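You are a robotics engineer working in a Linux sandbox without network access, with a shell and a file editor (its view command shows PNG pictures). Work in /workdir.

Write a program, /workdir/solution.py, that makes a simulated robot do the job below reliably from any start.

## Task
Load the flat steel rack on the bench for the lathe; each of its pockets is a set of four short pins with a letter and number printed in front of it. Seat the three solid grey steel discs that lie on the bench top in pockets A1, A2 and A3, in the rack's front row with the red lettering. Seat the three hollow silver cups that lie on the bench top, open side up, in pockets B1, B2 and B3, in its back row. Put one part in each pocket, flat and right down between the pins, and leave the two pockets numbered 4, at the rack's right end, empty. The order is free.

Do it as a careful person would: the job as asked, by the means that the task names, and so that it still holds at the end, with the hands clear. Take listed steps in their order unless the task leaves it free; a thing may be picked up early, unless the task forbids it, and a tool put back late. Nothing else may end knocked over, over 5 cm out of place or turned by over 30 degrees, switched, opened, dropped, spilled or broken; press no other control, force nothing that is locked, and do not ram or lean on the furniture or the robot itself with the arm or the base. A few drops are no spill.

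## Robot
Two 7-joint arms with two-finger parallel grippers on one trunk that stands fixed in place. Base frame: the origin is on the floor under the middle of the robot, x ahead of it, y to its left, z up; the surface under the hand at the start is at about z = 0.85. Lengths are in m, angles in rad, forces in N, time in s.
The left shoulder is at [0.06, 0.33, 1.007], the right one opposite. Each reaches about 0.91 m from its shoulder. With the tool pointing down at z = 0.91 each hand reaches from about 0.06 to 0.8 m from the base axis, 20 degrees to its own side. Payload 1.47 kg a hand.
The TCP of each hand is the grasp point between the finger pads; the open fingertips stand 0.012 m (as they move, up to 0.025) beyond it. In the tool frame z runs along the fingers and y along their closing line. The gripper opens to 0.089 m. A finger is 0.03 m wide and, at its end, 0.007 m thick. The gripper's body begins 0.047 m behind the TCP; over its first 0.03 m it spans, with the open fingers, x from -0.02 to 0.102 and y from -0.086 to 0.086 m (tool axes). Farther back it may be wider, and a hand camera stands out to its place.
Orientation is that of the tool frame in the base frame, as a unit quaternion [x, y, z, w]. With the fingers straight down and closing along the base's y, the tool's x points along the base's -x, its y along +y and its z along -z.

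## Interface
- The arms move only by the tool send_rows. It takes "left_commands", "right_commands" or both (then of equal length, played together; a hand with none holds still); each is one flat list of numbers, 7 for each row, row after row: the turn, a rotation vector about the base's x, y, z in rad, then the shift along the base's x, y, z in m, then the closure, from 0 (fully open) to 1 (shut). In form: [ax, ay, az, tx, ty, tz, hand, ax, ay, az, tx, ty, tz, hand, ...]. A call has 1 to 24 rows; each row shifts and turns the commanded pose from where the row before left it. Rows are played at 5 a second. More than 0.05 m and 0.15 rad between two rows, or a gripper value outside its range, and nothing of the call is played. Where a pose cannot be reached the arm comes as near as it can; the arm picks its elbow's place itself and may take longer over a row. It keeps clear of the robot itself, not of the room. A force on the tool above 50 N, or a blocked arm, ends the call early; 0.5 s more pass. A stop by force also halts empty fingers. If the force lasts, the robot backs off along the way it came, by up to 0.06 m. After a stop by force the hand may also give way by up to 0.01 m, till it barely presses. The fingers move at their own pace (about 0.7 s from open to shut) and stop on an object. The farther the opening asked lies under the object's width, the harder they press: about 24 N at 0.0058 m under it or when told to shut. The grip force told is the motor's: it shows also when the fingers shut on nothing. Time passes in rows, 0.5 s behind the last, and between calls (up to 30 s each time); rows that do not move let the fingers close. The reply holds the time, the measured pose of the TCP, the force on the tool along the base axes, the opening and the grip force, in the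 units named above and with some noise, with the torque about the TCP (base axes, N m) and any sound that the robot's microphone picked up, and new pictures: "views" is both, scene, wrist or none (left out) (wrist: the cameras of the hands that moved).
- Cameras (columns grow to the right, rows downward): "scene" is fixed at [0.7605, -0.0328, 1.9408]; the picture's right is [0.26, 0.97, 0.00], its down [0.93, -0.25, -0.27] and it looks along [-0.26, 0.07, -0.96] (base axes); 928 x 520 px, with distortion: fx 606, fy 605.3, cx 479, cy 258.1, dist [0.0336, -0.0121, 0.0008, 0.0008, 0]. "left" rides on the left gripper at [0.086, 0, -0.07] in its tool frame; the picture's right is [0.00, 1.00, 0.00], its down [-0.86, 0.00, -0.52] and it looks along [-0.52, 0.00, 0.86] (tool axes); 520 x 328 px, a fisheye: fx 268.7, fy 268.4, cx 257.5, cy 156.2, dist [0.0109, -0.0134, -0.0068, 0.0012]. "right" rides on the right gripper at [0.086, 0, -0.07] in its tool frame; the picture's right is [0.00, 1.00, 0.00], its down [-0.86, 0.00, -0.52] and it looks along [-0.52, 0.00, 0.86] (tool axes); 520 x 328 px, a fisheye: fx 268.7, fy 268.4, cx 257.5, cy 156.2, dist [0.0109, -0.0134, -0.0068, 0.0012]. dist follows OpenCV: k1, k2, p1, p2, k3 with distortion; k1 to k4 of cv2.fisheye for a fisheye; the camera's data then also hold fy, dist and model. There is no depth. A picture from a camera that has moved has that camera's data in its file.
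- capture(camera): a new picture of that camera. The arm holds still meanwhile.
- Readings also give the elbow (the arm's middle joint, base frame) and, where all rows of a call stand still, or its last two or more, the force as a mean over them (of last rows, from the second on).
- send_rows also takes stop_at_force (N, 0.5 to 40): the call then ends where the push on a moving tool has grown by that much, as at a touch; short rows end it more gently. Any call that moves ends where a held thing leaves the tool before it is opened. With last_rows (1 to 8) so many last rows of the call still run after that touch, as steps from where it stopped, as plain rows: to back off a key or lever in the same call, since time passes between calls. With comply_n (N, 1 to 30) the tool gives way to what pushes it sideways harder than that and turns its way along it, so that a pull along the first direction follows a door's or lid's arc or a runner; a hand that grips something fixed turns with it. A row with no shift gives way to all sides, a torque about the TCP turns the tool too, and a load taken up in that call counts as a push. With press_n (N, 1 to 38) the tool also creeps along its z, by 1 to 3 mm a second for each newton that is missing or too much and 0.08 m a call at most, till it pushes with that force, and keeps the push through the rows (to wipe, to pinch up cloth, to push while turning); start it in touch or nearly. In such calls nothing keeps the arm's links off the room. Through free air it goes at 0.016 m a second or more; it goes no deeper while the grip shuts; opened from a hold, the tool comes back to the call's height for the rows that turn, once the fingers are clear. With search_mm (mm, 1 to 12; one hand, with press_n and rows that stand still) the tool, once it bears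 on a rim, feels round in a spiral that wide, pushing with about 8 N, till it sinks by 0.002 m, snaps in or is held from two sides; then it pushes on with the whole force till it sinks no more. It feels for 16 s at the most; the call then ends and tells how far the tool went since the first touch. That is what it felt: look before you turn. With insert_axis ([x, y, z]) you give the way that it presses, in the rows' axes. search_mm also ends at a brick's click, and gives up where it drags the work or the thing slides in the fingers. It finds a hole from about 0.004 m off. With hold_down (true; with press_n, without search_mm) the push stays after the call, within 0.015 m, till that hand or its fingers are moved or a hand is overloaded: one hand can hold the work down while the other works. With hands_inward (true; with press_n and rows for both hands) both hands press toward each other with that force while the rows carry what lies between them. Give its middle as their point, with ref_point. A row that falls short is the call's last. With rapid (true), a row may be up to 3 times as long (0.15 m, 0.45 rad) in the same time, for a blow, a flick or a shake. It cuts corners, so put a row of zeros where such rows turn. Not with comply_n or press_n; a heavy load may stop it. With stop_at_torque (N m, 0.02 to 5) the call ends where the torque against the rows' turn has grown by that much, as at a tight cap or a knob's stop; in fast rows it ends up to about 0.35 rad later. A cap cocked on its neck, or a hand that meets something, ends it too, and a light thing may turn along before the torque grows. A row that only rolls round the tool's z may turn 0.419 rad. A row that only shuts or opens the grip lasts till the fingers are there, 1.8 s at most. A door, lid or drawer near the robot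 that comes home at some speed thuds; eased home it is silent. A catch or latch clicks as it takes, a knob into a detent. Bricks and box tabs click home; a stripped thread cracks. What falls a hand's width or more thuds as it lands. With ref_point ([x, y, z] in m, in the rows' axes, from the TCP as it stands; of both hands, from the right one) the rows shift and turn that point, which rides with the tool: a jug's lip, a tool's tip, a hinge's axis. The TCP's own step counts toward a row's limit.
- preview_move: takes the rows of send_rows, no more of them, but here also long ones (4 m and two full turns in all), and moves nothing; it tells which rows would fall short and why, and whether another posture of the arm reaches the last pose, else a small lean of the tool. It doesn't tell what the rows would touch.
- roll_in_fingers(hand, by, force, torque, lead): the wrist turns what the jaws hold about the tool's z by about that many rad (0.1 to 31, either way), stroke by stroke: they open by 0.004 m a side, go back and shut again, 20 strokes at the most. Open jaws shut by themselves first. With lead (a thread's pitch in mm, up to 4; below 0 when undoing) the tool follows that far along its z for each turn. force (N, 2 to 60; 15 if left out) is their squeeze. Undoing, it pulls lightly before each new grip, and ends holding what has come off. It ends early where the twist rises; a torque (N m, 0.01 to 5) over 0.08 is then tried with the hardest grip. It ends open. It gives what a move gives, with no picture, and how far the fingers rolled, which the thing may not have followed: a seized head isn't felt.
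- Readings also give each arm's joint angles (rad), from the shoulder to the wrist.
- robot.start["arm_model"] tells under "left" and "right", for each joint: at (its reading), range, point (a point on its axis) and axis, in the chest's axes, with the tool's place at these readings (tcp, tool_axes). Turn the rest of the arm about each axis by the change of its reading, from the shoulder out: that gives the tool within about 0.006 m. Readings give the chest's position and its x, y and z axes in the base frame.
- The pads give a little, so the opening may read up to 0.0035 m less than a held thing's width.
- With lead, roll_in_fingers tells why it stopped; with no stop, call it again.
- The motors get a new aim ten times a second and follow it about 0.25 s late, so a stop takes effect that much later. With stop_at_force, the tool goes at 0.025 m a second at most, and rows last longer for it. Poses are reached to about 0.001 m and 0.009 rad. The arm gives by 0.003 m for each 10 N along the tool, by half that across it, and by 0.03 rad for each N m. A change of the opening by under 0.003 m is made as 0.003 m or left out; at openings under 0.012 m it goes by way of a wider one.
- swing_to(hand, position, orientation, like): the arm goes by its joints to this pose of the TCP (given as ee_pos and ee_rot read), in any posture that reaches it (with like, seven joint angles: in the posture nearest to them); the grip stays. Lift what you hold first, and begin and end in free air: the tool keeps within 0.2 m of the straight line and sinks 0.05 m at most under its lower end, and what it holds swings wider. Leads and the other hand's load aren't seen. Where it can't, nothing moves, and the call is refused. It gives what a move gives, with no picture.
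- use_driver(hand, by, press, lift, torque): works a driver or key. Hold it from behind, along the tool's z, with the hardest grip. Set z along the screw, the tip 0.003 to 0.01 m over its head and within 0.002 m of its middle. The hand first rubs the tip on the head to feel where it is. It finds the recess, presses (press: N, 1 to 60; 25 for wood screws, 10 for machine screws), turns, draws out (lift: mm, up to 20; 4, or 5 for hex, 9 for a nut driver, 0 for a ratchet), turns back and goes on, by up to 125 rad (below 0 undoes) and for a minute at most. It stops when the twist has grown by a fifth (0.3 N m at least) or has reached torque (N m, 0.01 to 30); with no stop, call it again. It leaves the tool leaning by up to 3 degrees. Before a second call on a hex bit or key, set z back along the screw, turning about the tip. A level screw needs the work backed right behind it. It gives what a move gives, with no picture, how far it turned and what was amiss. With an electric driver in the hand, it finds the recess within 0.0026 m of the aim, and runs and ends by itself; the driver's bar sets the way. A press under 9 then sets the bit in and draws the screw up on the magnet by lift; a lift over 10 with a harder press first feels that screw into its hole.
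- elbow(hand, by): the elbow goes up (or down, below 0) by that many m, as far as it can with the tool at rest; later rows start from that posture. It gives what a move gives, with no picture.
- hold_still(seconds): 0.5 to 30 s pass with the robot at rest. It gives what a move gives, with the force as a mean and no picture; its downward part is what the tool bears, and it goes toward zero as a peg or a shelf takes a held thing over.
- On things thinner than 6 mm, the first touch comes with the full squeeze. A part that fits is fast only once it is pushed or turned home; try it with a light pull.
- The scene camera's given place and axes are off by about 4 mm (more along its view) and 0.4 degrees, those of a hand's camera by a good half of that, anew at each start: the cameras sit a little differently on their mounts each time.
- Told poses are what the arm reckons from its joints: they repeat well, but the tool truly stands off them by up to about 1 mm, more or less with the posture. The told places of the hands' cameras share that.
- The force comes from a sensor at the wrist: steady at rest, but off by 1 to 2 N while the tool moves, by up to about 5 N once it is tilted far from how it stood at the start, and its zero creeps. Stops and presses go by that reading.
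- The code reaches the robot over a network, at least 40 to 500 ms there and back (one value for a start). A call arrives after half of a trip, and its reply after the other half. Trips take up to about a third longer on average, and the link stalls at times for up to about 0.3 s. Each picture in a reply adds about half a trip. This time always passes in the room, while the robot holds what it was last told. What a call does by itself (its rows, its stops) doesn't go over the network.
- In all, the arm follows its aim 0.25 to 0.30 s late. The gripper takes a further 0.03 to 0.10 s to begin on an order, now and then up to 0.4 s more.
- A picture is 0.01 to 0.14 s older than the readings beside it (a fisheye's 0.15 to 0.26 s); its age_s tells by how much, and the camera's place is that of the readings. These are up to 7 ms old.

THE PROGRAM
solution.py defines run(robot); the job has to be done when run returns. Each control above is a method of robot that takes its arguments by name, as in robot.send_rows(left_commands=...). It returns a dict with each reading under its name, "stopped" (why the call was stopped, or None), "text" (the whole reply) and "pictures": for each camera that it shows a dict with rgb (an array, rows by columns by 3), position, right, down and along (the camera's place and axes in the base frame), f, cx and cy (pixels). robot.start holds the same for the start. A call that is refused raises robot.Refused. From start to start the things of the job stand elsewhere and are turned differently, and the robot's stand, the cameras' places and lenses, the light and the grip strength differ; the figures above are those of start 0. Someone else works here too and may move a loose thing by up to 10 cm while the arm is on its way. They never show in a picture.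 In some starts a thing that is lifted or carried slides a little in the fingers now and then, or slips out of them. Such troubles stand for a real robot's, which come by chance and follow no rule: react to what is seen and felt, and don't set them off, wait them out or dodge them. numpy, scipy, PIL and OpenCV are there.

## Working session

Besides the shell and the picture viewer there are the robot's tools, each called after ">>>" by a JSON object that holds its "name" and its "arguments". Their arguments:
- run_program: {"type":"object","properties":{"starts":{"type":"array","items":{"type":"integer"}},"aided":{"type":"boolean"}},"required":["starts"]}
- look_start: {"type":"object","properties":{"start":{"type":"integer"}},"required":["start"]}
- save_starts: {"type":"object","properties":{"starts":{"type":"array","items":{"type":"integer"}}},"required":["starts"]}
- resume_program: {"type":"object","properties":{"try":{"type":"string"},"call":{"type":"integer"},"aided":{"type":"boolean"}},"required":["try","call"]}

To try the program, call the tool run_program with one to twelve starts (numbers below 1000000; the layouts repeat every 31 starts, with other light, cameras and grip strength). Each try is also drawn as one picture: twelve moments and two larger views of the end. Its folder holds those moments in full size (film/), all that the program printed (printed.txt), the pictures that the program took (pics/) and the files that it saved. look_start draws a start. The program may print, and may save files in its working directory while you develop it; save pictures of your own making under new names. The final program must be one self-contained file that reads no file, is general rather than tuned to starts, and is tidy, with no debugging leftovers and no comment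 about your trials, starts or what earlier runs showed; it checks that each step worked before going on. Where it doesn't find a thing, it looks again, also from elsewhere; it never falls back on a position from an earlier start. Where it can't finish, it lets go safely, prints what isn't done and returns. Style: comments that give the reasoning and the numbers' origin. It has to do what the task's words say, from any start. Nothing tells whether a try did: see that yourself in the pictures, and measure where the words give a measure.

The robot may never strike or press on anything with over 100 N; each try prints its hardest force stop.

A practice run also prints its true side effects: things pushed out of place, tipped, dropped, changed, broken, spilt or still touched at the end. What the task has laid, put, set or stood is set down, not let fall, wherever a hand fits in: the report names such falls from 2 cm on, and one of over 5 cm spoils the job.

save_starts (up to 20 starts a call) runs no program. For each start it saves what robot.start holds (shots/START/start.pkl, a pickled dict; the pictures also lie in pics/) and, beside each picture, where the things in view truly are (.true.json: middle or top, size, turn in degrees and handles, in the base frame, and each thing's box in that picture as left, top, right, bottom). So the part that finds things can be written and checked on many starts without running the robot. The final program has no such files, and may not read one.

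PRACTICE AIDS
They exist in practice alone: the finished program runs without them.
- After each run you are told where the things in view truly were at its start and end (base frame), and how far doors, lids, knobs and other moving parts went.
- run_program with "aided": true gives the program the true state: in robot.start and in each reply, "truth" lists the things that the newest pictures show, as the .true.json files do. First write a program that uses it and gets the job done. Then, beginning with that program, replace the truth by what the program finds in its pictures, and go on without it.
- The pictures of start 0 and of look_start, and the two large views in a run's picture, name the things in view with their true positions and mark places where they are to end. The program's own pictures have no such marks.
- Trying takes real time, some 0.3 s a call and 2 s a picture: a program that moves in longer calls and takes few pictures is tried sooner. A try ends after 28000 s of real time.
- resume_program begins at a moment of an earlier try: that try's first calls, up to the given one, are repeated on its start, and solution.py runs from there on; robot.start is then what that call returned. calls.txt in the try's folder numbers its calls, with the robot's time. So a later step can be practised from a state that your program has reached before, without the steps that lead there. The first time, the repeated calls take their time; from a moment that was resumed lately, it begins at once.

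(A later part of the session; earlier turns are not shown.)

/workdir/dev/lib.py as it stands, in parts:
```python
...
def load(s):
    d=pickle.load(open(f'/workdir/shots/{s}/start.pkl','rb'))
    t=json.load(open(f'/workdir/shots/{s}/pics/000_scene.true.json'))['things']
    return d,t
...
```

View /workdir/dev/m.png

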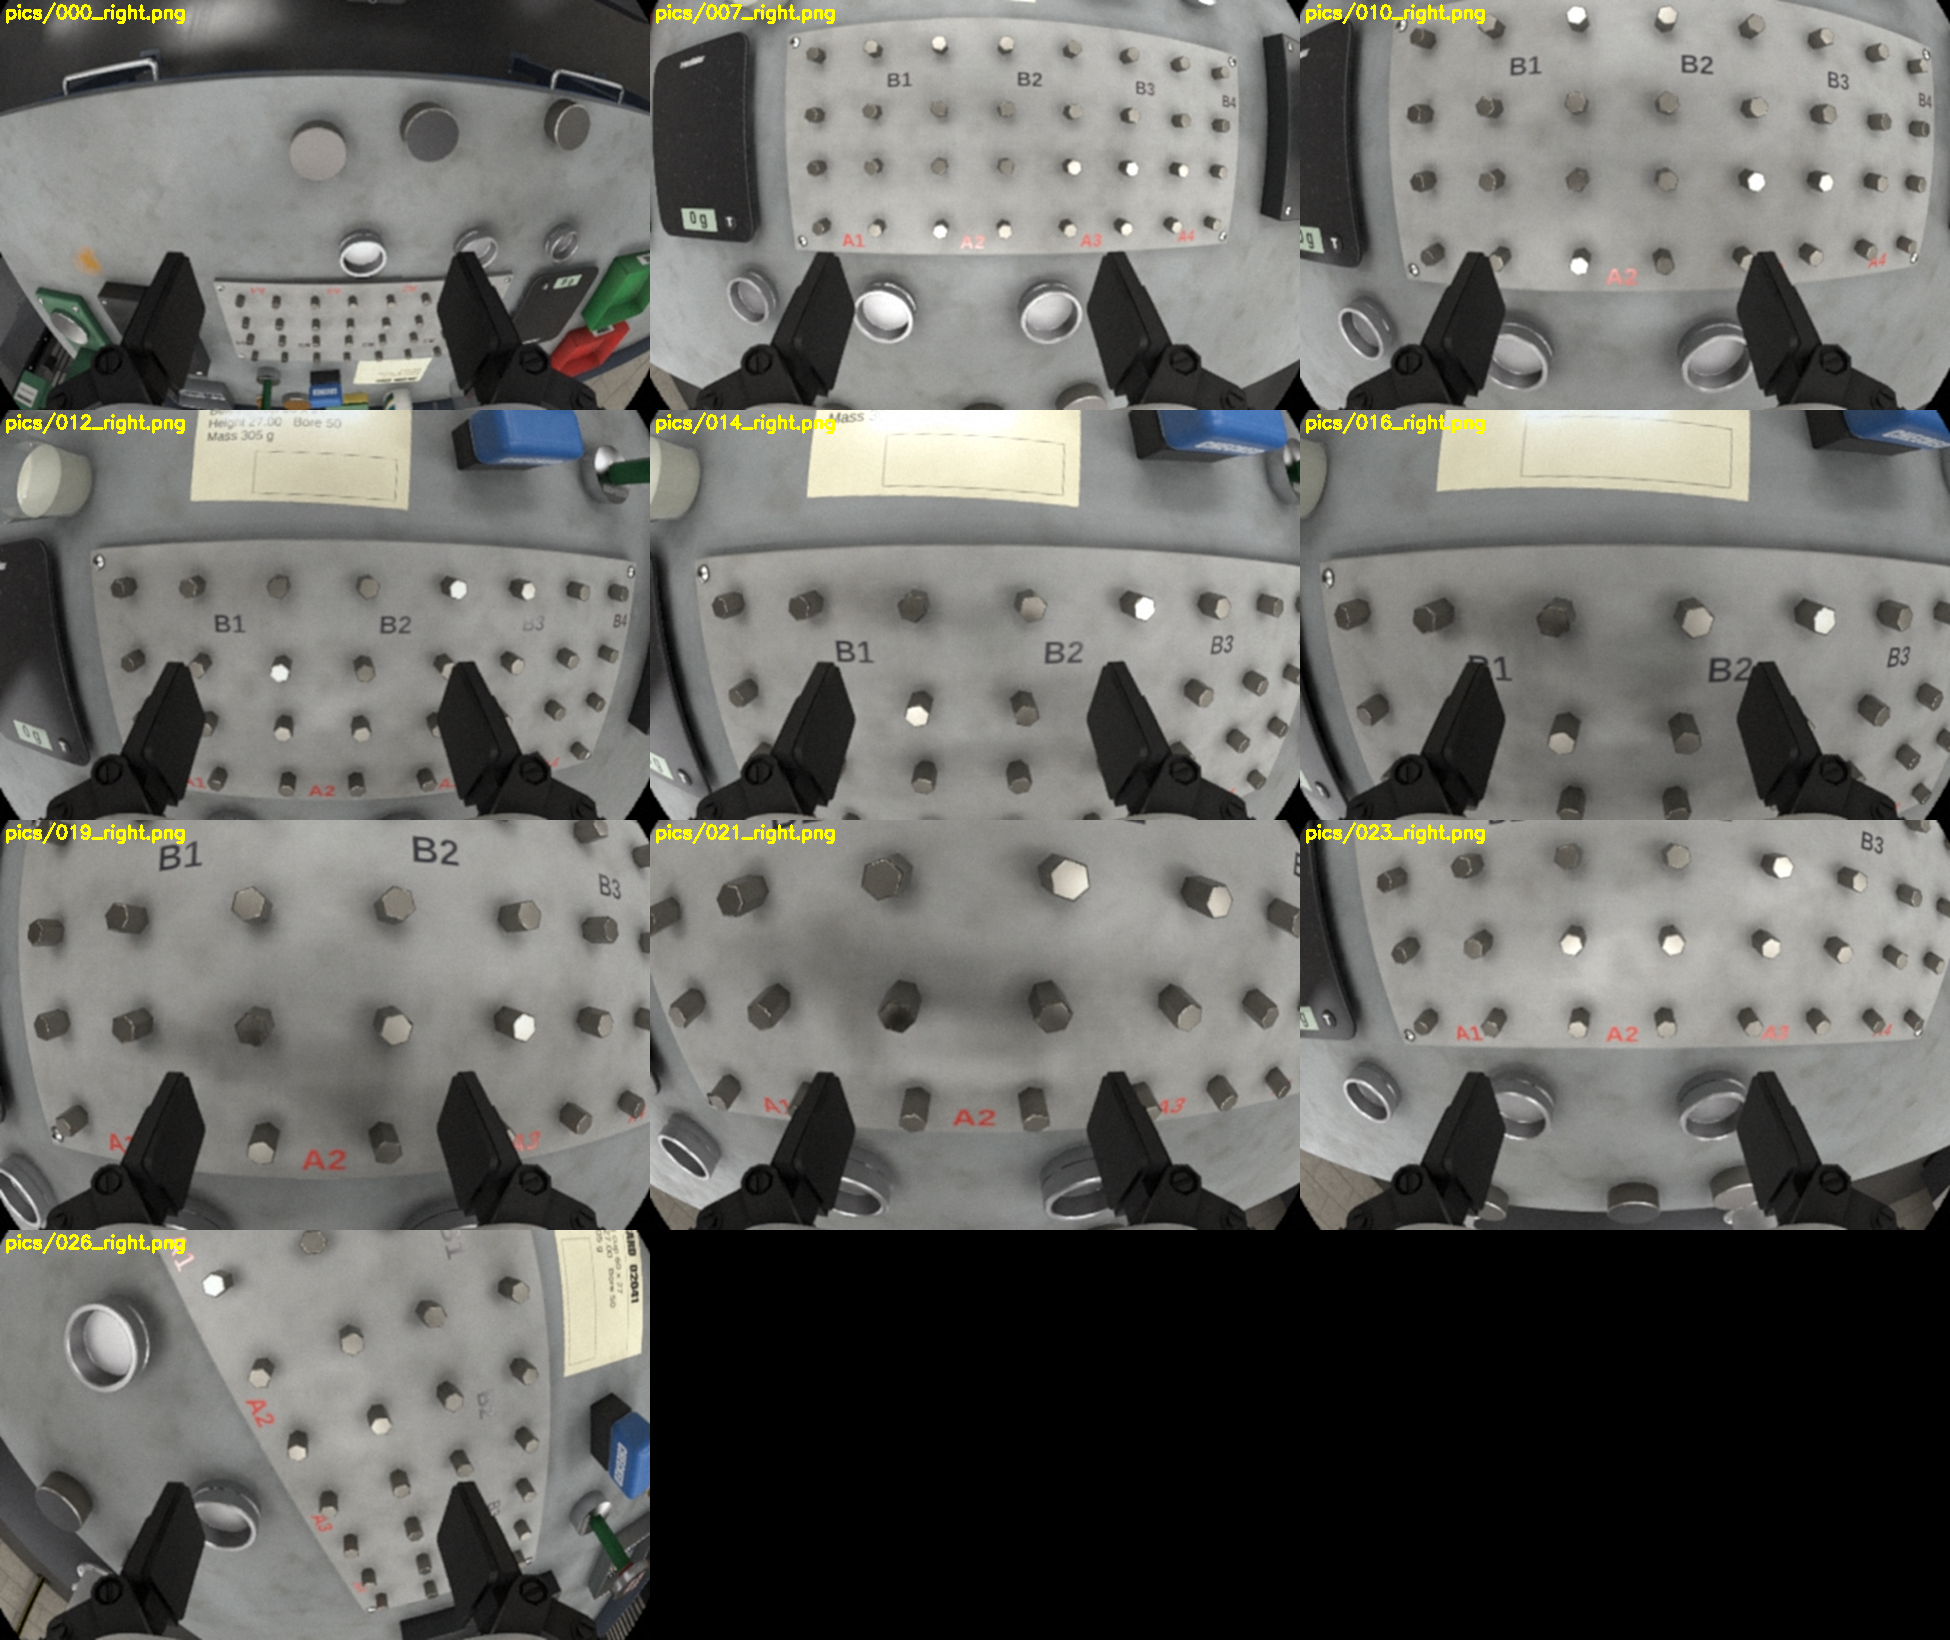

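View /workdir/runs/003_start5/film.png

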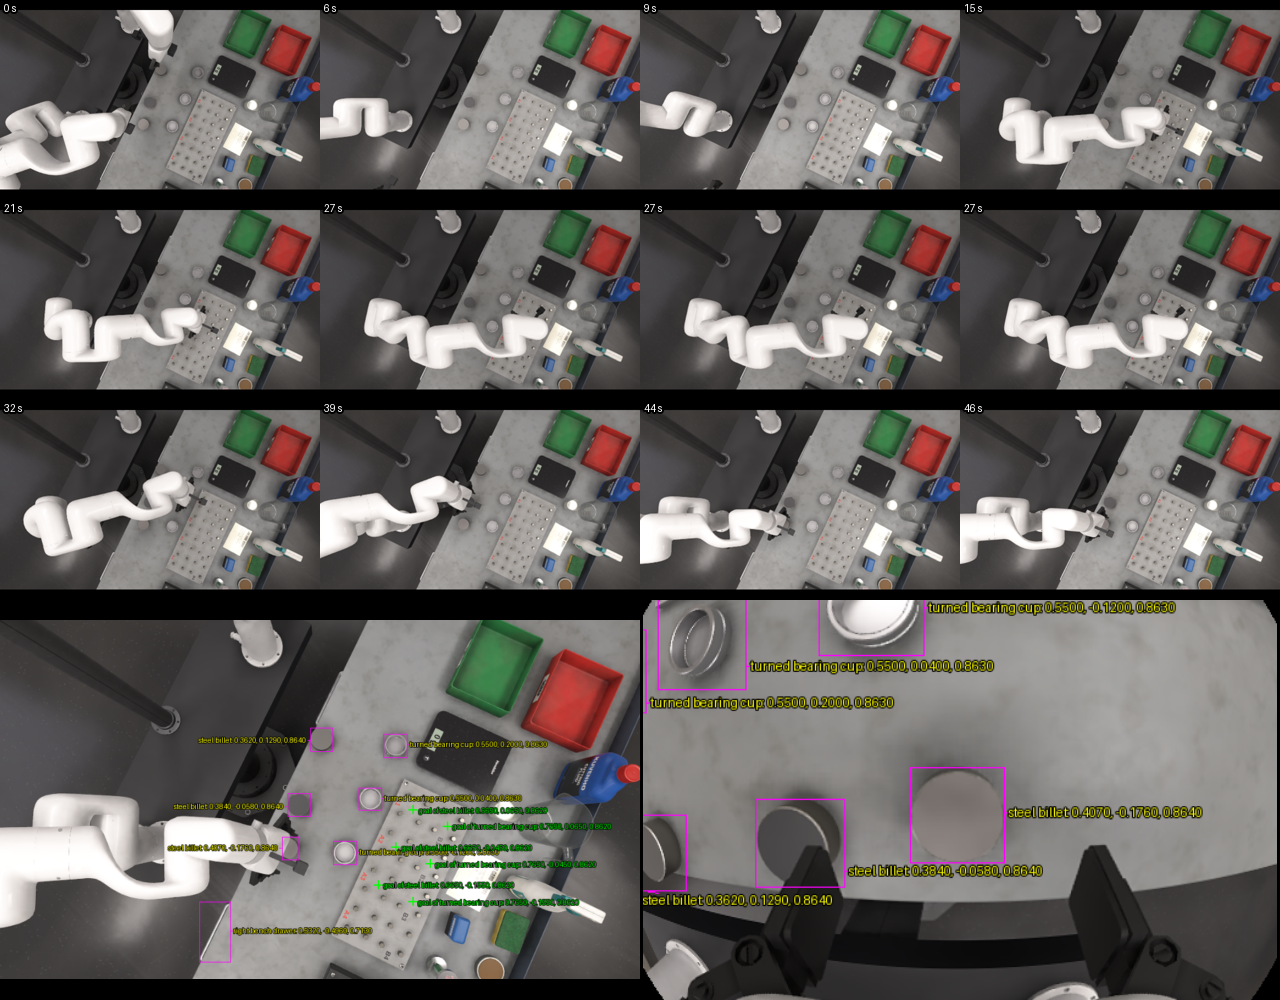

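```bash
cd /workdir; python3 - <<'E'
import sys; sys.path.insert(0,'dev')
from lib import *
for s in range(0,40):
    d,t=load(s)
    print(s,d['left_joint angles'],d['right_joint angles'],d['left_ee_rot'],d['right_ee_rot'],d['pictures']['left']['f'],d['pictures']['right']['f'],d['pictures']['right']['rgb'].shape,d['pictures']['right']['model'], [l for l in d['text'].split('\n') if 'allow' in l])
    for h in ('left','right'):
        from scipy.spatial.transform import Rotation as Rot
        R=Rot.from_quat(d[h+'_ee_rot']).as_matrix();p=d['pictures'][h]
        if s<8: print('    ',np.round(R.T@(p['position']-d[h+'_ee_pos']),4),np.round(R.T@p['along'],3),d['arm_model'][h]['axis'][0],d['arm_model'][h]['range'][6])
E
cat runs/003_start5/calls.txt | head -20
```

```text
0 [-0.873, -0.281, 0.295, 2.073, 0.084, 1.339, 2.536] [1.136, -0.604, -0.433, 1.977, -0.243, 1.717, -2.405] [-0.002, 1.0, -0.001, 0.0] [0.001, 1.0, 0.0, 0.0] 268.7 268.7 (328, 520, 3) fisheye []
     [ 0.0859  0.     -0.0706] [-0.518  0.002  0.856] [0.0, 0.0, -1.0] [-3.05433, 3.05433]
     [ 0.0854 -0.0003 -0.0706] [-0.517  0.003  0.856] [0.0, 0.0, 1.0] [-3.05433, 3.05433]
1 [0.728, -0.349, -0.129, 1.81, -0.042, 1.679, -2.541] [1.173, -0.586, -0.445, 1.894, -0.246, 1.78, -2.398] [0.0, 1.0, 0.0, -0.001] [0.0, 1.0, 0.0, 0.001] 268.7 268.7 (328, 520, 3) fisheye []
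     [ 0.086   0.0002 -0.0706] [-0.515  0.001  0.857] [0.0, 0.0, -1.0] [-3.05433, 3.05433]
     [ 0.0857 -0.0007 -0.0705] [-0.515  0.001  0.857] [0.0, 0.0, 1.0] [-3.05433, 3.05433]
2 [0.653, -0.265, 0.155, 1.778, 0.042, 1.627, -2.337] [1.23, -0.859, -0.579, 1.977, -0.454, 1.895, -2.471] [0.001, 1.0, 0.0, -0.001] [0.0, 1.0, 0.001, 0.002] 268.7 268.7 (328, 520, 3) fisheye []
     [ 0.0855  0.0001 -0.0705] [-0.517  0.002  0.856] [0.0, 0.0, -1.0] [-3.05433, 3.05433]
     [ 0.0859  0.     -0.0703] [-0.517  0.001  0.856] [0.0, 0.0, 1.0] [-3.05433, 3.05433]
3 [1.213, -0.504, -0.489, 1.972, -0.229, 1.623, -2.377] [1.009, -0.339, -0.332, 1.744, -0.11, 1.719, -2.464] [0.0, 1.0, 0.0, -0.001] [0.0, 1.0, -0.001, 0.0] 268.7 268.7 (328, 520, 3) fisheye []
     [ 0.0858  0.     -0.0705] [-0.517 -0.001  0.856] [0.0, 0.0, -1.0] [-3.05433, 3.05433]
     [ 0.0855 -0.0003 -0.0706] [-0.516  0.     0.856] [0.0, 0.0, 1.0] [-3.05433, 3.05433]
4 [0.723, -0.209, -0.049, 1.815, -0.01, 1.534, -2.468] [1.358, -0.637, -0.756, 2.075, -0.421, 1.56, -2.429] [0.001, 1.0, 0.0, 0.0] [0.0, 1.0, 0.0, 0.0] 268.7 268.7 (328, 520, 3) fisheye []
     [ 0.0858 -0.0001 -0.0708] [-0.516  0.001  0.856] [0.0, 0.0, -1.0] [-3.05433, 3.05433]
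     [ 0.0857  0.0003 -0.0705] [-0.517  0.001  0.856] [0.0, 0.0, 1.0] [-3.05433, 3.05433]
5 [1.096, -0.368, -0.396, 1.824, -0.14, 1.658, -2.429] [1.192, -0.565, -0.48, 2.044, -0.25, 1.609, -2.372] [0.0, 1.0, 0.0, 0.0] [0.002, 1.0, 0.0, 0.0] 268.7 268.7 (328, 520, 3) fisheye []
     [ 0.0859  0.0003 -0.0708] [-0.518  0.     0.855] [0.0, 0.0, -1.0] [-3.05433, 3.05433]
     [ 0.0856 -0.0007 -0.0706] [-0.518  0.001  0.856] [0.0, 0.0, 1.0] [-3.05433, 3.05433]
6 [0.674, 0.024, 0.147, 1.637, -0.003, 1.478, -2.321] [-1.031, -0.532, 0.337, 2.011, 0.169, 1.637, 2.416] [0.0, 1.0, 0.0, 0.001] [0.0, 1.0, 0.0, 0.0] 268.7 268.7 (328, 520, 3) fisheye []
     [ 0.0854  0.0002 -0.0708] [-0.517 -0.001  0.856] [0.0, 0.0, -1.0] [-3.05433, 3.05433]
     [ 0.086   0.0003 -0.0703] [-0.518 -0.001  0.856] [0.0, 0.0, 1.0] [-3.05433, 3.05433]
7 [0.906, -0.319, -0.255, 1.742, -0.08, 1.709, -2.489] [1.011, -0.386, -0.339, 1.89, -0.126, 1.616, -2.452] [0.0, 1.0, 0.0, 0.0] [0.0, 1.0, 0.0, 0.0] 268.7 268.7 (328, 520, 3) fisheye []
     [ 0.0857  0.0001 -0.0706] [-0.517 -0.     0.856] [0.0, 0.0, -1.0] [-3.05433, 3.05433]
     [ 0.0858 -0.0002 -0.0705] [-0.518 -0.     0.856] [0.0, 0.0, 1.0] [-3.05433, 3.05433]
8 [0.641, -0.183, 0.035, 1.792, 0.007, 1.532, -2.466] [-1.047, -0.553, 0.71, 2.086, 0.349, 1.499, 2.7] [0.0, 1.0, 0.0, 0.0] [0.0, 1.0, -0.001, -0.001] 268.7 268.7 (328, 520, 3) fisheye []
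9 [0.756, -0.244, -0.089, 1.922, -0.021, 1.464, -2.473] [1.182, -0.62, -0.449, 1.918, -0.26, 1.787, -2.391] [0.002, 1.0, 0.0, 0.0] [0.0, 1.0, 0.0, 0.0] 268.7 268.7 (328, 520, 3) fisheye []
10 [0.906, -0.321, -0.248, 1.848, -0.077, 1.602, -2.475] [1.136, -0.639, -0.433, 2.009, -0.257, 1.726, -2.402] [0.0, 1.0, 0.0, 0.001] [-0.001, 1.0, -0.003, -0.001] 268.7 268.7 (328, 520, 3) fisheye []
11 [0.853, -0.347, -0.213, 1.967, -0.072, 1.517, -2.482] [0.991, -0.4, -0.339, 2.094, -0.129, 1.428, -2.442] [0.0, 1.0, 0.0, 0.0] [0.001, 1.0, 0.001, -0.001] 268.7 268.7 (328, 520, 3) fisheye []
12 [-0.754, -0.267, 0.117, 1.988, 0.031, 1.419, 2.494] [1.318, -0.728, -0.707, 2.077, -0.449, 1.651, -2.431] [0.0, 1.0, 0.0, 0.0] [0.0, 1.0, 0.0, 0.0] 268.7 268.7 (328, 520, 3) fisheye []
13 [0.75, -0.412, -0.162, 1.934, -0.065, 1.616, -2.543] [1.335, -0.688, -0.726, 2.068, -0.435, 1.62, -2.433] [0.0, 1.0, 0.0, 0.0] [-0.001, 1.0, 0.0, -0.001] 268.7 268.7 (328, 520, 3) fisheye []
14 [1.213, -0.417, -0.483, 1.93, -0.188, 1.585, -2.381] [1.442, -0.548, -0.822, 2.033, -0.393, 1.506, -2.416] [0.0, 1.0, 0.0, 0.0] [0.001, 1.0, 0.0, 0.0] 268.7 268.7 (328, 520, 3) fisheye []
15 [0.737, -0.234, -0.08, 1.789, -0.019, 1.585, -2.484] [1.257, -0.859, -0.675, 2.18, -0.496, 1.681, -2.428] [0.001, 1.0, 0.0, 0.0] [0.0, 1.0, 0.0, 0.0] 268.7 268.7 (328, 520, 3) fisheye []
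16 [0.714, -0.206, -0.049, 1.745, -0.01, 1.602, -2.477] [1.587, -0.75, -0.897, 1.881, -0.572, 1.754, -2.414] [0.0, 1.0, 0.0, 0.0] [0.0, 1.0, 0.0, 0.0] 268.7 268.7 (328, 520, 3) fisheye []
17 [1.107, -0.658, -0.424, 2.063, -0.257, 1.688, -2.409] [1.213, -0.489, -0.482, 1.901, -0.218, 1.679, -2.384] [0.0, 1.0, 0.0, 0.0] [0.0, 1.0, 0.0, -0.001] 268.7 268.7 (328, 520, 3) fisheye []
18 [0.705, -0.204, -0.047, 1.698, -0.009, 1.648, -2.485] [1.309, -0.747, -0.696, 2.079, -0.456, 1.669, -2.429] [0.001, 1.0, 0.0, 0.0] [0.002, 1.0, 0.0, 0.001] 268.7 268.7 (328, 520, 3) fisheye []
19 [0.813, -0.225, -0.134, 1.871, -0.028, 1.494, -2.45] [1.51, -0.728, -0.838, 1.862, -0.531, 1.784, -2.449] [-0.004, 1.0, 0.0, -0.002] [0.001, 1.0, 0.0, 0.0] 268.7 268.7 (328, 520, 3) fisheye []
20 [0.705, -0.33, -0.093, 1.918, -0.03, 1.552, -2.524] [1.189, -0.642, -0.452, 1.934, -0.271, 1.789, -2.384] [0.0, 1.0, 0.0, 0.0] [0.001, 1.0, 0.002, 0.0] 268.7 268.7 (328, 520, 3) fisheye []
21 [0.677, -0.248, 0.134, 1.712, 0.033, 1.676, -2.33] [1.288, -0.824, -0.681, 2.122, -0.478, 1.702, -2.424] [0.0, 1.0, 0.0, 0.0] [-0.001, 1.0, 0.003, -0.002] 268.7 268.7 (328, 520, 3) fisheye []
22 [1.11, -0.569, -0.424, 2.002, -0.225, 1.665, -2.416] [0.995, -0.503, -0.356, 2.101, -0.169, 1.517, -2.45] [0.0, 1.0, 0.0, 0.001] [0.001, 1.0, 0.0, 0.0] 268.7 268.7 (328, 520, 3) fisheye []
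23 [0.888, -0.225, -0.213, 1.691, -0.047, 1.67, -2.464] [1.19, -0.613, -0.48, 2.08, -0.269, 1.618, -2.368] [0.0, 1.0, 0.0, 0.0] [0.0, 1.0, 0.0, 0.0] 268.7 268.7 (328, 520, 3) fisheye []
24 [0.424, 0.099, 0.237, 1.536, -0.023, 1.51, -2.48] [-1.094, -0.536, 0.627, 1.96, 0.305, 1.627, 2.621] [0.0, 1.0, 0.0, 0.0] [0.0, 1.0, 0.0, 0.0] 268.7 268.7 (328, 520, 3) fisheye []
25 [0.663, -0.248, -0.012, 1.955, -0.003, 1.435, -2.489] [1.328, -0.693, -0.744, 2.131, -0.449, 1.56, -2.424] [0.0, 1.0, 0.0, 0.0] [0.001, 1.0, 0.0, 0.0] 268.7 268.7 (328, 520, 3) fisheye []
26 [1.477, -0.724, -0.784, 2.018, -0.49, 1.669, -2.358] [1.011, -0.386, -0.342, 1.909, -0.124, 1.597, -2.45] [-0.001, 1.0, 0.0, 0.001] [0.001, 1.0, 0.001, -0.001] 268.7 268.7 (328, 520, 3) fisheye []
27 [0.812, -0.367, -0.187, 2.025, -0.068, 1.478, -2.498] [1.002, -0.386, -0.335, 1.803, -0.124, 1.702, -2.466] [0.0, 1.0, 0.001, -0.001] [0.001, 1.0, 0.001, 0.0] 268.7 268.7 (328, 520, 3) fisheye []
28 [0.611, -0.12, 0.07, 1.562, 0.007, 1.698, -2.461] [1.559, -0.785, -0.866, 1.963, -0.574, 1.726, -2.372] [0.0, 1.0, 0.0, 0.001] [0.001, 1.0, 0.0, -0.001] 268.7 268.7 (328, 520, 3) fisheye []
29 [0.913, -0.333, -0.257, 1.852, -0.084, 1.611, -2.473] [1.138, -0.532, -0.431, 1.909, -0.216, 1.719, -2.414] [-0.001, 1.0, 0.0, 0.0] [0.0, 1.0, 0.0, 0.001] 268.7 268.7 (328, 520, 3) fisheye []
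30 [1.094, -0.337, -0.393, 1.777, -0.127, 1.677, -2.433] [1.189, -0.579, -0.482, 2.079, -0.257, 1.587, -2.37] [0.0, 1.0, 0.0, 0.0] [0.0, 1.0, 0.0, 0.0] 268.7 268.7 (328, 520, 3) fisheye []
31 [0.857, -0.246, -0.195, 1.709, -0.049, 1.674, -2.478] [1.285, -0.728, -0.719, 2.161, -0.454, 1.571, -2.436] [0.0, 1.0, 0.0, 0.001] [0.0, 1.0, 0.0, 0.001] 268.7 268.7 (328, 520, 3) fisheye []
32 [0.937, -0.374, -0.284, 1.918, -0.103, 1.585, -2.471] [1.157, -0.438, -0.44, 1.824, -0.183, 1.716, -2.416] [0.0, 1.0, 0.0, 0.0] [0.0, 1.0, 0.0, 0.0] 268.7 268.7 (328, 520, 3) fisheye []
33 [0.672, -0.283, 0.134, 1.819, 0.037, 1.604, -2.339] [1.299, -0.862, -0.67, 2.121, -0.499, 1.738, -2.41] [0.0, 1.0, 0.0, 0.0] [0.0, 1.0, 0.001, 0.001] 268.7 268.7 (328, 520, 3) fisheye []
34 [0.836, -0.361, -0.204, 1.943, -0.073, 1.555, -2.498] [1.079, -0.461, -0.396, 1.965, -0.169, 1.606, -2.429] [0.0, 1.0, 0.0, 0.0] [0.0, 1.0, 0.001, -0.001] 268.7 268.7 (328, 520, 3) fisheye []
35 [0.689, -0.309, -0.066, 1.97, -0.021, 1.48, -2.513] [1.171, -0.59, -0.445, 1.904, -0.248, 1.775, -2.4] [0.0, 1.0, 0.001, 0.0] [-0.001, 1.0, 0.0, 0.0] 268.7 268.7 (328, 520, 3) fisheye []
36 [0.665, -0.325, -0.25, 2.046, -0.082, 1.41, -2.704] [1.442, -0.557, -0.822, 2.044, -0.398, 1.503, -2.414] [0.001, 1.0, 0.0, 0.002] [0.0, 1.0, 0.0, 0.0] 268.7 268.7 (328, 520, 3) fisheye []
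37 [0.949, -0.03, 0.03, 1.566, 0.0, 1.604, -2.162] [-1.384, -0.272, 0.862, 1.782, 0.206, 1.539, 2.594] [0.0, 1.0, 0.0, 0.001] [0.0, 1.0, -0.001, 0.0] 268.7 268.7 (328, 520, 3) fisheye []
38 [1.19, -0.407, -0.463, 1.822, -0.18, 1.686, -2.402] [0.997, -0.414, -0.335, 1.913, -0.133, 1.621, -2.457] [0.0, 1.0, 0.0, 0.0] [0.002, 1.0, 0.0, 0.0] 268.7 268.7 (328, 520, 3) fisheye []
39 [0.717, -0.25, -0.058, 1.979, -0.014, 1.41, -2.478] [1.297, -0.923, -0.656, 2.142, -0.52, 1.777, -2.4] [0.0, 1.0, -0.001, 0.0] [-0.001, 1.0, 0.001, 0.0] 268.7 268.7 (328, 520, 3) fisheye []
1 2.9 s send_rows
2 6.0 s send_rows
3 9.2 s send_rows
4 9.3 s capture
5 13.5 s send_rows
6 13.7 s capture
7 15.0 s send_rows
8 15.2 s capture
9 16.6 s send_rows
10 16.7 s capture
11 17.9 s send_rows
12 18.1 s capture
13 19.2 s send_rows
14 19.4 s capture
15 20.8 s send_rows
16 21.0 s capture
17 22.4 s send_rows
18 22.5 s capture
19 23.8 s send_rows
20 24.0 s capture
```

View /workdir/dev/m2.png

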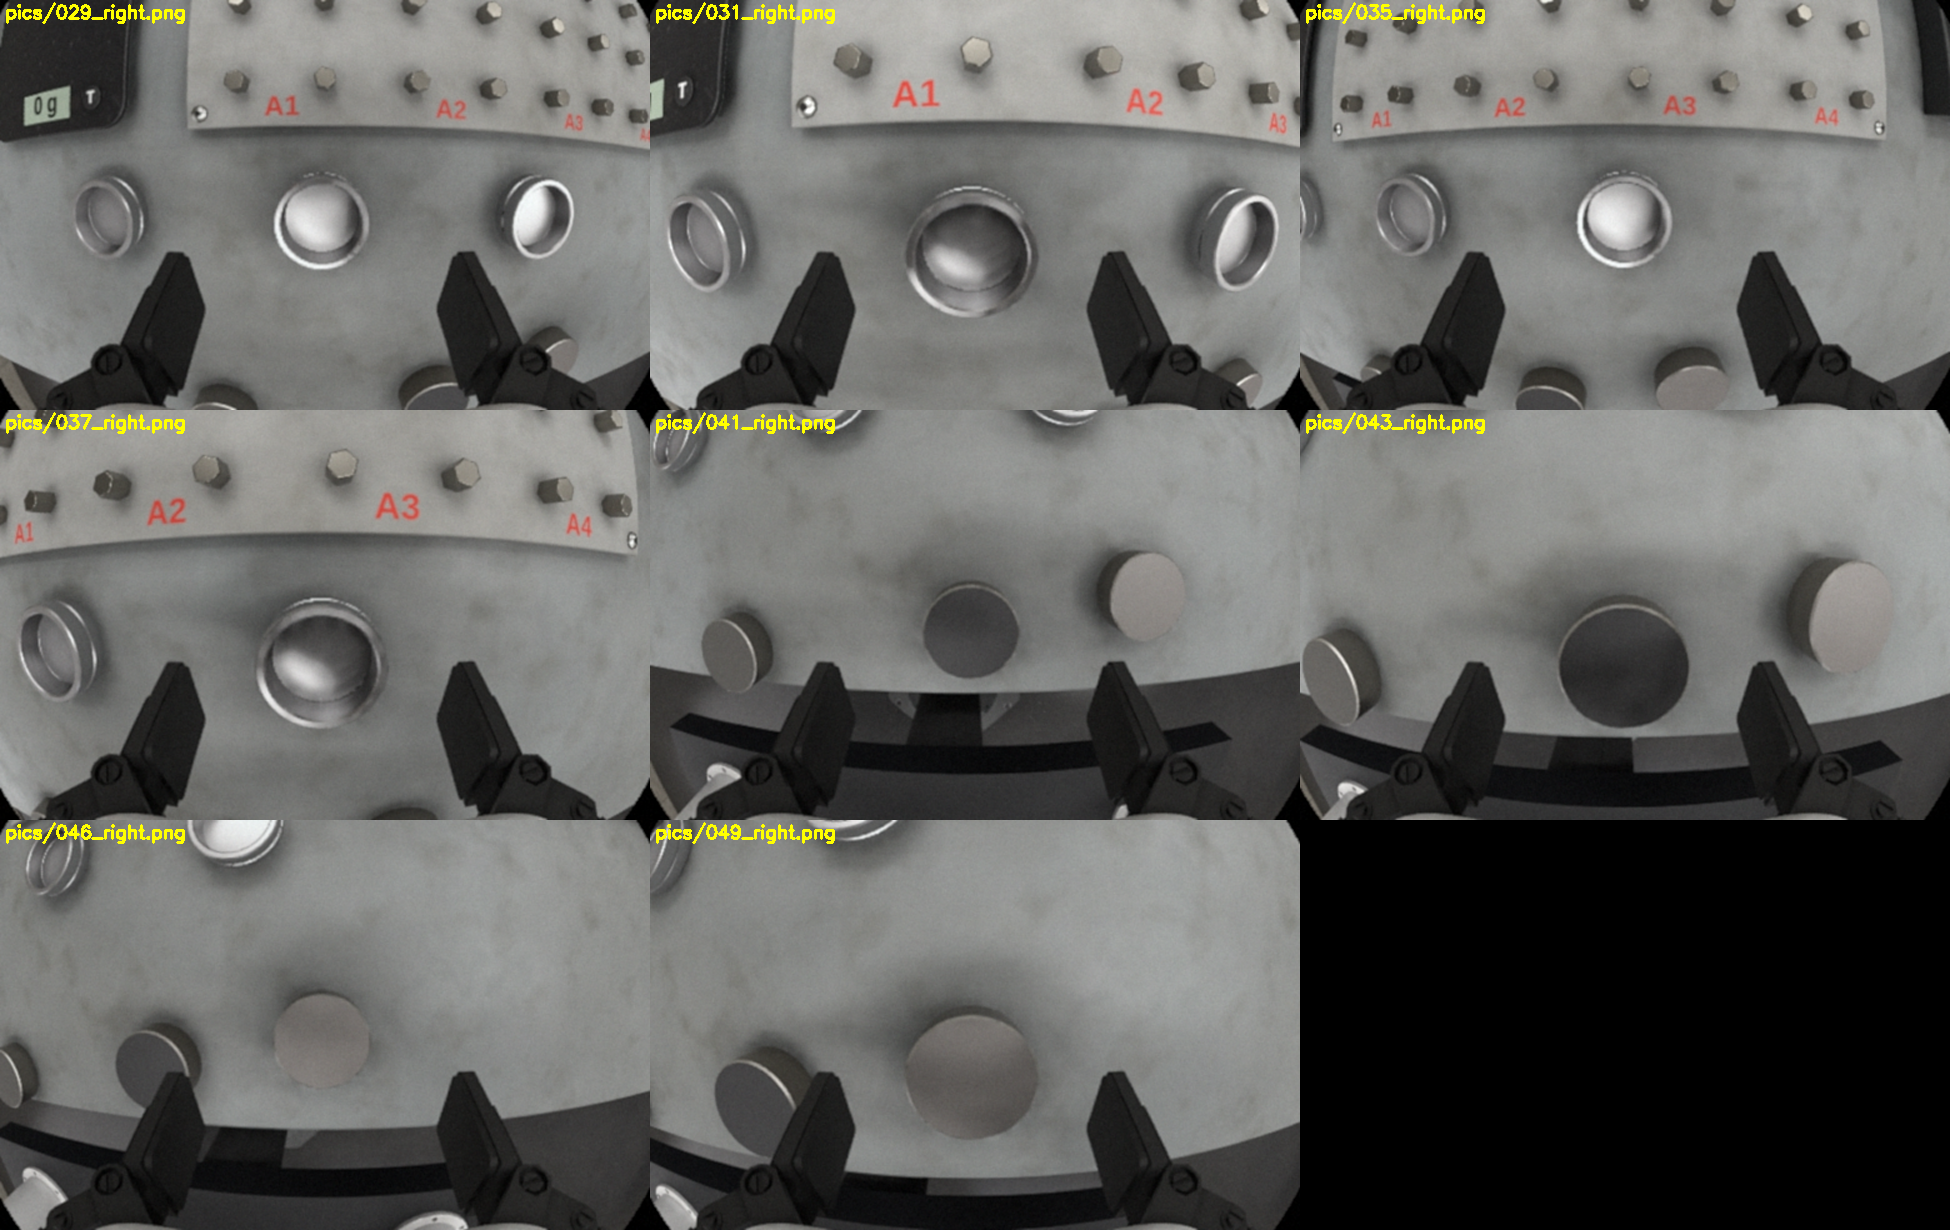

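```bash
cd /workdir; cat > solution.py <<'E'
import numpy as np, pickle
from scipy.spatial.transform import Rotation as Rot
EZ=np.array([0,0,1.])
LEAN=0.35
SH={'left':np.array([0.06,0.33,1.007]),'right':np.array([0.06,-0.33,1.007])}
SG={'left':1,'right':-1}
def tool(head,lean):
    h=np.array([np.cos(head),np.sin(head),0]);z=-np.cos(lean)*EZ+np.sin(lean)*h;x=np.cos(lean)*h+np.sin(lean)*EZ
    return np.column_stack([x,np.cross(z,x),z])
def wrap(a): return (a+np.pi)%(2*np.pi)-np.pi
class B:
    def __init__(s,robot):
        s.r=robot;s.last=robot.start;s.grip={'left':0,'right':0};s.log=[]
    def pose(s,h): return np.array(s.last[h+'_ee_pos']),Rot.from_quat(s.last[h+'_ee_rot']).as_matrix()
    def path(s,h,poses,tag='',**kw):
        p0,R0=s.pose(h);rows=[]
        for p,R in poses:
            rows.append([*Rot.from_matrix(R@R0.T).as_rotvec(),*(p-p0),s.grip[h]]);p0,R0=p,R
        for i in range(0,len(rows),24):
            s.last=s.r.send_rows(**{h+'_commands':[float(x) for r in rows[i:i+24] for x in r]},**kw)
            if s.last['stopped']:break
        p1,R1=s.pose(h)
        print(tag,h,'t',s.last['clock'],'to',np.round(p,4),'err',np.round(p1-p,4),np.round(Rot.from_matrix(R1@R.T).as_rotvec(),3),s.last['stopped'],s.last[h+'_joint angles'],s.last[h+'_force'],s.last[h+'_grip_width'],s.last[h+'_gripper_force'])
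        ex=[l for l in s.last['text'].split('\n') if not l.startswith(('left','right','clock','chest'))]
        if ex:print('     ',ex)
    def move(s,h,p,R=None,grip=None,step=0.04,tag='',**kw):
        p0,R0=s.pose(h);p=np.array(p)
        if R is None:R=R0
        w=Rot.from_matrix(R@R0.T).as_rotvec();d=p-p0
        n=int(max(1,np.ceil(np.linalg.norm(d)/step),np.ceil(np.linalg.norm(w)/0.14)))
        if grip is not None:s.grip[h]=grip
        s.path(h,[(p0+d*k/n,Rot.from_rotvec(w*k/n).as_matrix()@R0) for k in range(1,n+1)],tag,**kw)
    def jaws(s,h,g):
        s.grip[h]=g;p,R=s.pose(h);s.path(h,[(p,R)],'jaws')
    def sweep(s,h,p,head,lean):
        p0,R0=s.pose(h);p=np.array(p)
        def pol(p):
            d=p-SH[h];return np.array([np.hypot(d[0],d[1]),np.arctan2(d[1],d[0]),p[2]])
        a=pol(p0);b=pol(p)
        h0=np.arctan2(R0[1,0],R0[0,0]);l0=np.arcsin(R0[2,0])
        guess=a[1]+SG[h]*s.last[h+'_joint angles'][6]
        h0=guess+wrap(h0-guess);h1=b[1]+wrap(head-b[1])
        a=np.r_[a,h0,l0];b=np.r_[b,h1,lean];d=b-a
        n=int(np.ceil(max(np.linalg.norm([d[0],d[1]*max(a[0],b[0]),d[2]])/0.045,np.hypot(d[3],d[4])/0.135,1)))
        P=[]
        for k in range(1,n+1):
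            r,az,z,hd,ln=a+d*k/n
            P.append((np.array([SH[h][0]+r*np.cos(az),SH[h][1]+r*np.sin(az),z]),tool(hd,ln)))
        s.path(h,P,'sweep')
    def cap(s,c,tag,**kw):
        r=s.r.capture(camera=c);s.log.append(dict(tag=tag,cam=c,pic=r['pictures'][c],truth=r['truth'],last={k:v for k,v in s.last.items() if k not in('pictures','truth')},**kw));return r
def reach(h,p,head,lean):
    R=tool(head,lean);f=p-0.247*R[:,2]-SH[h];z=R[:,2];t=f-(f@z)*z
    return np.linalg.norm(f-0.076*t/np.linalg.norm(t))
def run(robot):
    b=B(robot)
    try: go(b,robot)
    finally: pickle.dump(b.log,open('log.pkl','wb'))
def go(b,robot):
    T={t['name']:t for t in robot.start['truth']}
    head=np.radians(T['rack pocket a1']['yaw']+90);fw=np.array([np.cos(head),np.sin(head),0]);rt=np.cross(fw,EZ)
    def park(h):
        az=head+SG[h]*1.3;p=SH[h]+0.32*np.array([np.cos(az),np.sin(az),0]);p[2]=1.1
        b.sweep(h,p,az,0)
    park('left');park('right')
    tr=b.cap('scene','scene0')['truth']
    jobs=[]
    for name,row in(('turned bearing cup','b'),('steel billet','a')):
        ps=sorted([np.array(t['centre']) for t in tr if t['name']==name],key=lambda c:c@rt)
        jobs+=[(name,p,f'{row}{i+1}',np.array(T[f'rack pocket {row}{i+1}']['top'])) for i,p in enumerate(ps)]
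    cur=None
    for name,p,pk,g in jobs:
        h=min(SH,key=lambda h:max(reach(h,p+0.1*EZ,head,LEAN),reach(h,g+0.1*EZ,head,LEAN)))
        print('==',name,p,pk,g,h,reach(h,p+0.1*EZ,head,LEAN),reach(h,g+0.1*EZ,head,LEAN))
        if cur and cur!=h:park(cur)
        cur=h;kw=dict(name=name,pk=pk,goal=g)
        def near(tr,p): return min([t for t in tr if t['name']==name],key=lambda t:np.linalg.norm(np.array(t['centre'])[:2]-p[:2]))
        b.grip[h]=0.12
        b.sweep(h,[*(p-0.02*fw)[:2],0.99],head,LEAN)
        tr=b.cap(h,'high',**kw)['truth'];t=near(tr,p);print(t);p=np.array(t['centre'])
        others=[np.array(o['centre'])[:2] for o in tr if o['name'] in('steel billet','turned bearing cup') and o is not t]
        def clr(a):
            y=np.array([-np.sin(a),np.cos(a)])
            return min([0.065]+[np.linalg.norm(p[:2]+s*0.045*y-o) for o in others for s in(-1,1)])-0.005*abs(a-head)
        hd=max(head+np.arange(-6,7)*0.2,key=clr);f2=np.array([np.cos(hd),np.sin(hd),0]);R=tool(hd,LEAN)
        b.move(h,[*(p-0.004*f2)[:2],0.92],R,tag='hover')
        tr=b.cap(h,'low',**kw)['truth'];t=near(tr,p);print(t);p=np.array(t['centre'])
        b.move(h,[*(p-0.004*f2)[:2],0.92],R,tag='hover')
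        b.move(h,[*(p-0.004*f2)[:2],0.879],R,step=0.005,stop_at_force=8,tag='down')
        tr=b.cap(h,'around',**kw)['truth'];print(near(tr,p))
        b.jaws(h,1)
        tr=b.cap(h,'shut',**kw)['truth'];print(near(tr,p))
        q,_=b.pose(h)
        b.move(h,q+0.042*EZ,R,step=0.012,tag='lift')
        tr=b.cap(h,'lifted',**kw)['truth'];t=near(tr,p);print(t)
        if b.last[h+'_grip_width']<0.05:
            b.jaws(h,0);b.move(h,q+0.11*EZ,R);b.cap(h,'lost',**kw);continue
        R=tool(head,LEAN)
        b.move(h,[*(g-0.004*fw)[:2],0.921],R,step=0.025,tag='carry')
        tr=b.cap(h,'over',**kw)['truth'];t=near(tr,b.pose(h)[0]);print(t)
        if b.last[h+'_grip_width']<0.05:
            b.jaws(h,0);b.move(h,b.pose(h)[0]+0.07*EZ,R);b.cap(h,'lost',**kw);continue
        q,_=b.pose(h);q[:2]+=(g-t['centre'])[:2]
        b.move(h,q,R,tag='fix')
        tr=b.cap(h,'over',**kw)['truth'];t=near(tr,g);print(t)
        q[2]=0.895
        b.move(h,q,R,step=0.003,stop_at_force=6,tag='seat')
        if not b.last['stopped']:
            q[2]=0.885
            b.move(h,q,R,step=0.001,stop_at_force=6,tag='seat2')
        tr=b.cap(h,'seated',**kw)['truth'];print(near(tr,g))
        b.jaws(h,0.15)
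        q[2]=0.93
        b.move(h,q,R,step=0.012,tag='up')
        tr=b.cap(h,'after',**kw)['truth'];print(near(tr,g))
        q[2]=0.98;q-=0.03*fw
        b.move(h,q,R,tag='up')
    park(cur);b.cap('scene','scene1')
E
cp solution.py dev/aided1.py
```

```text
(no output)
```

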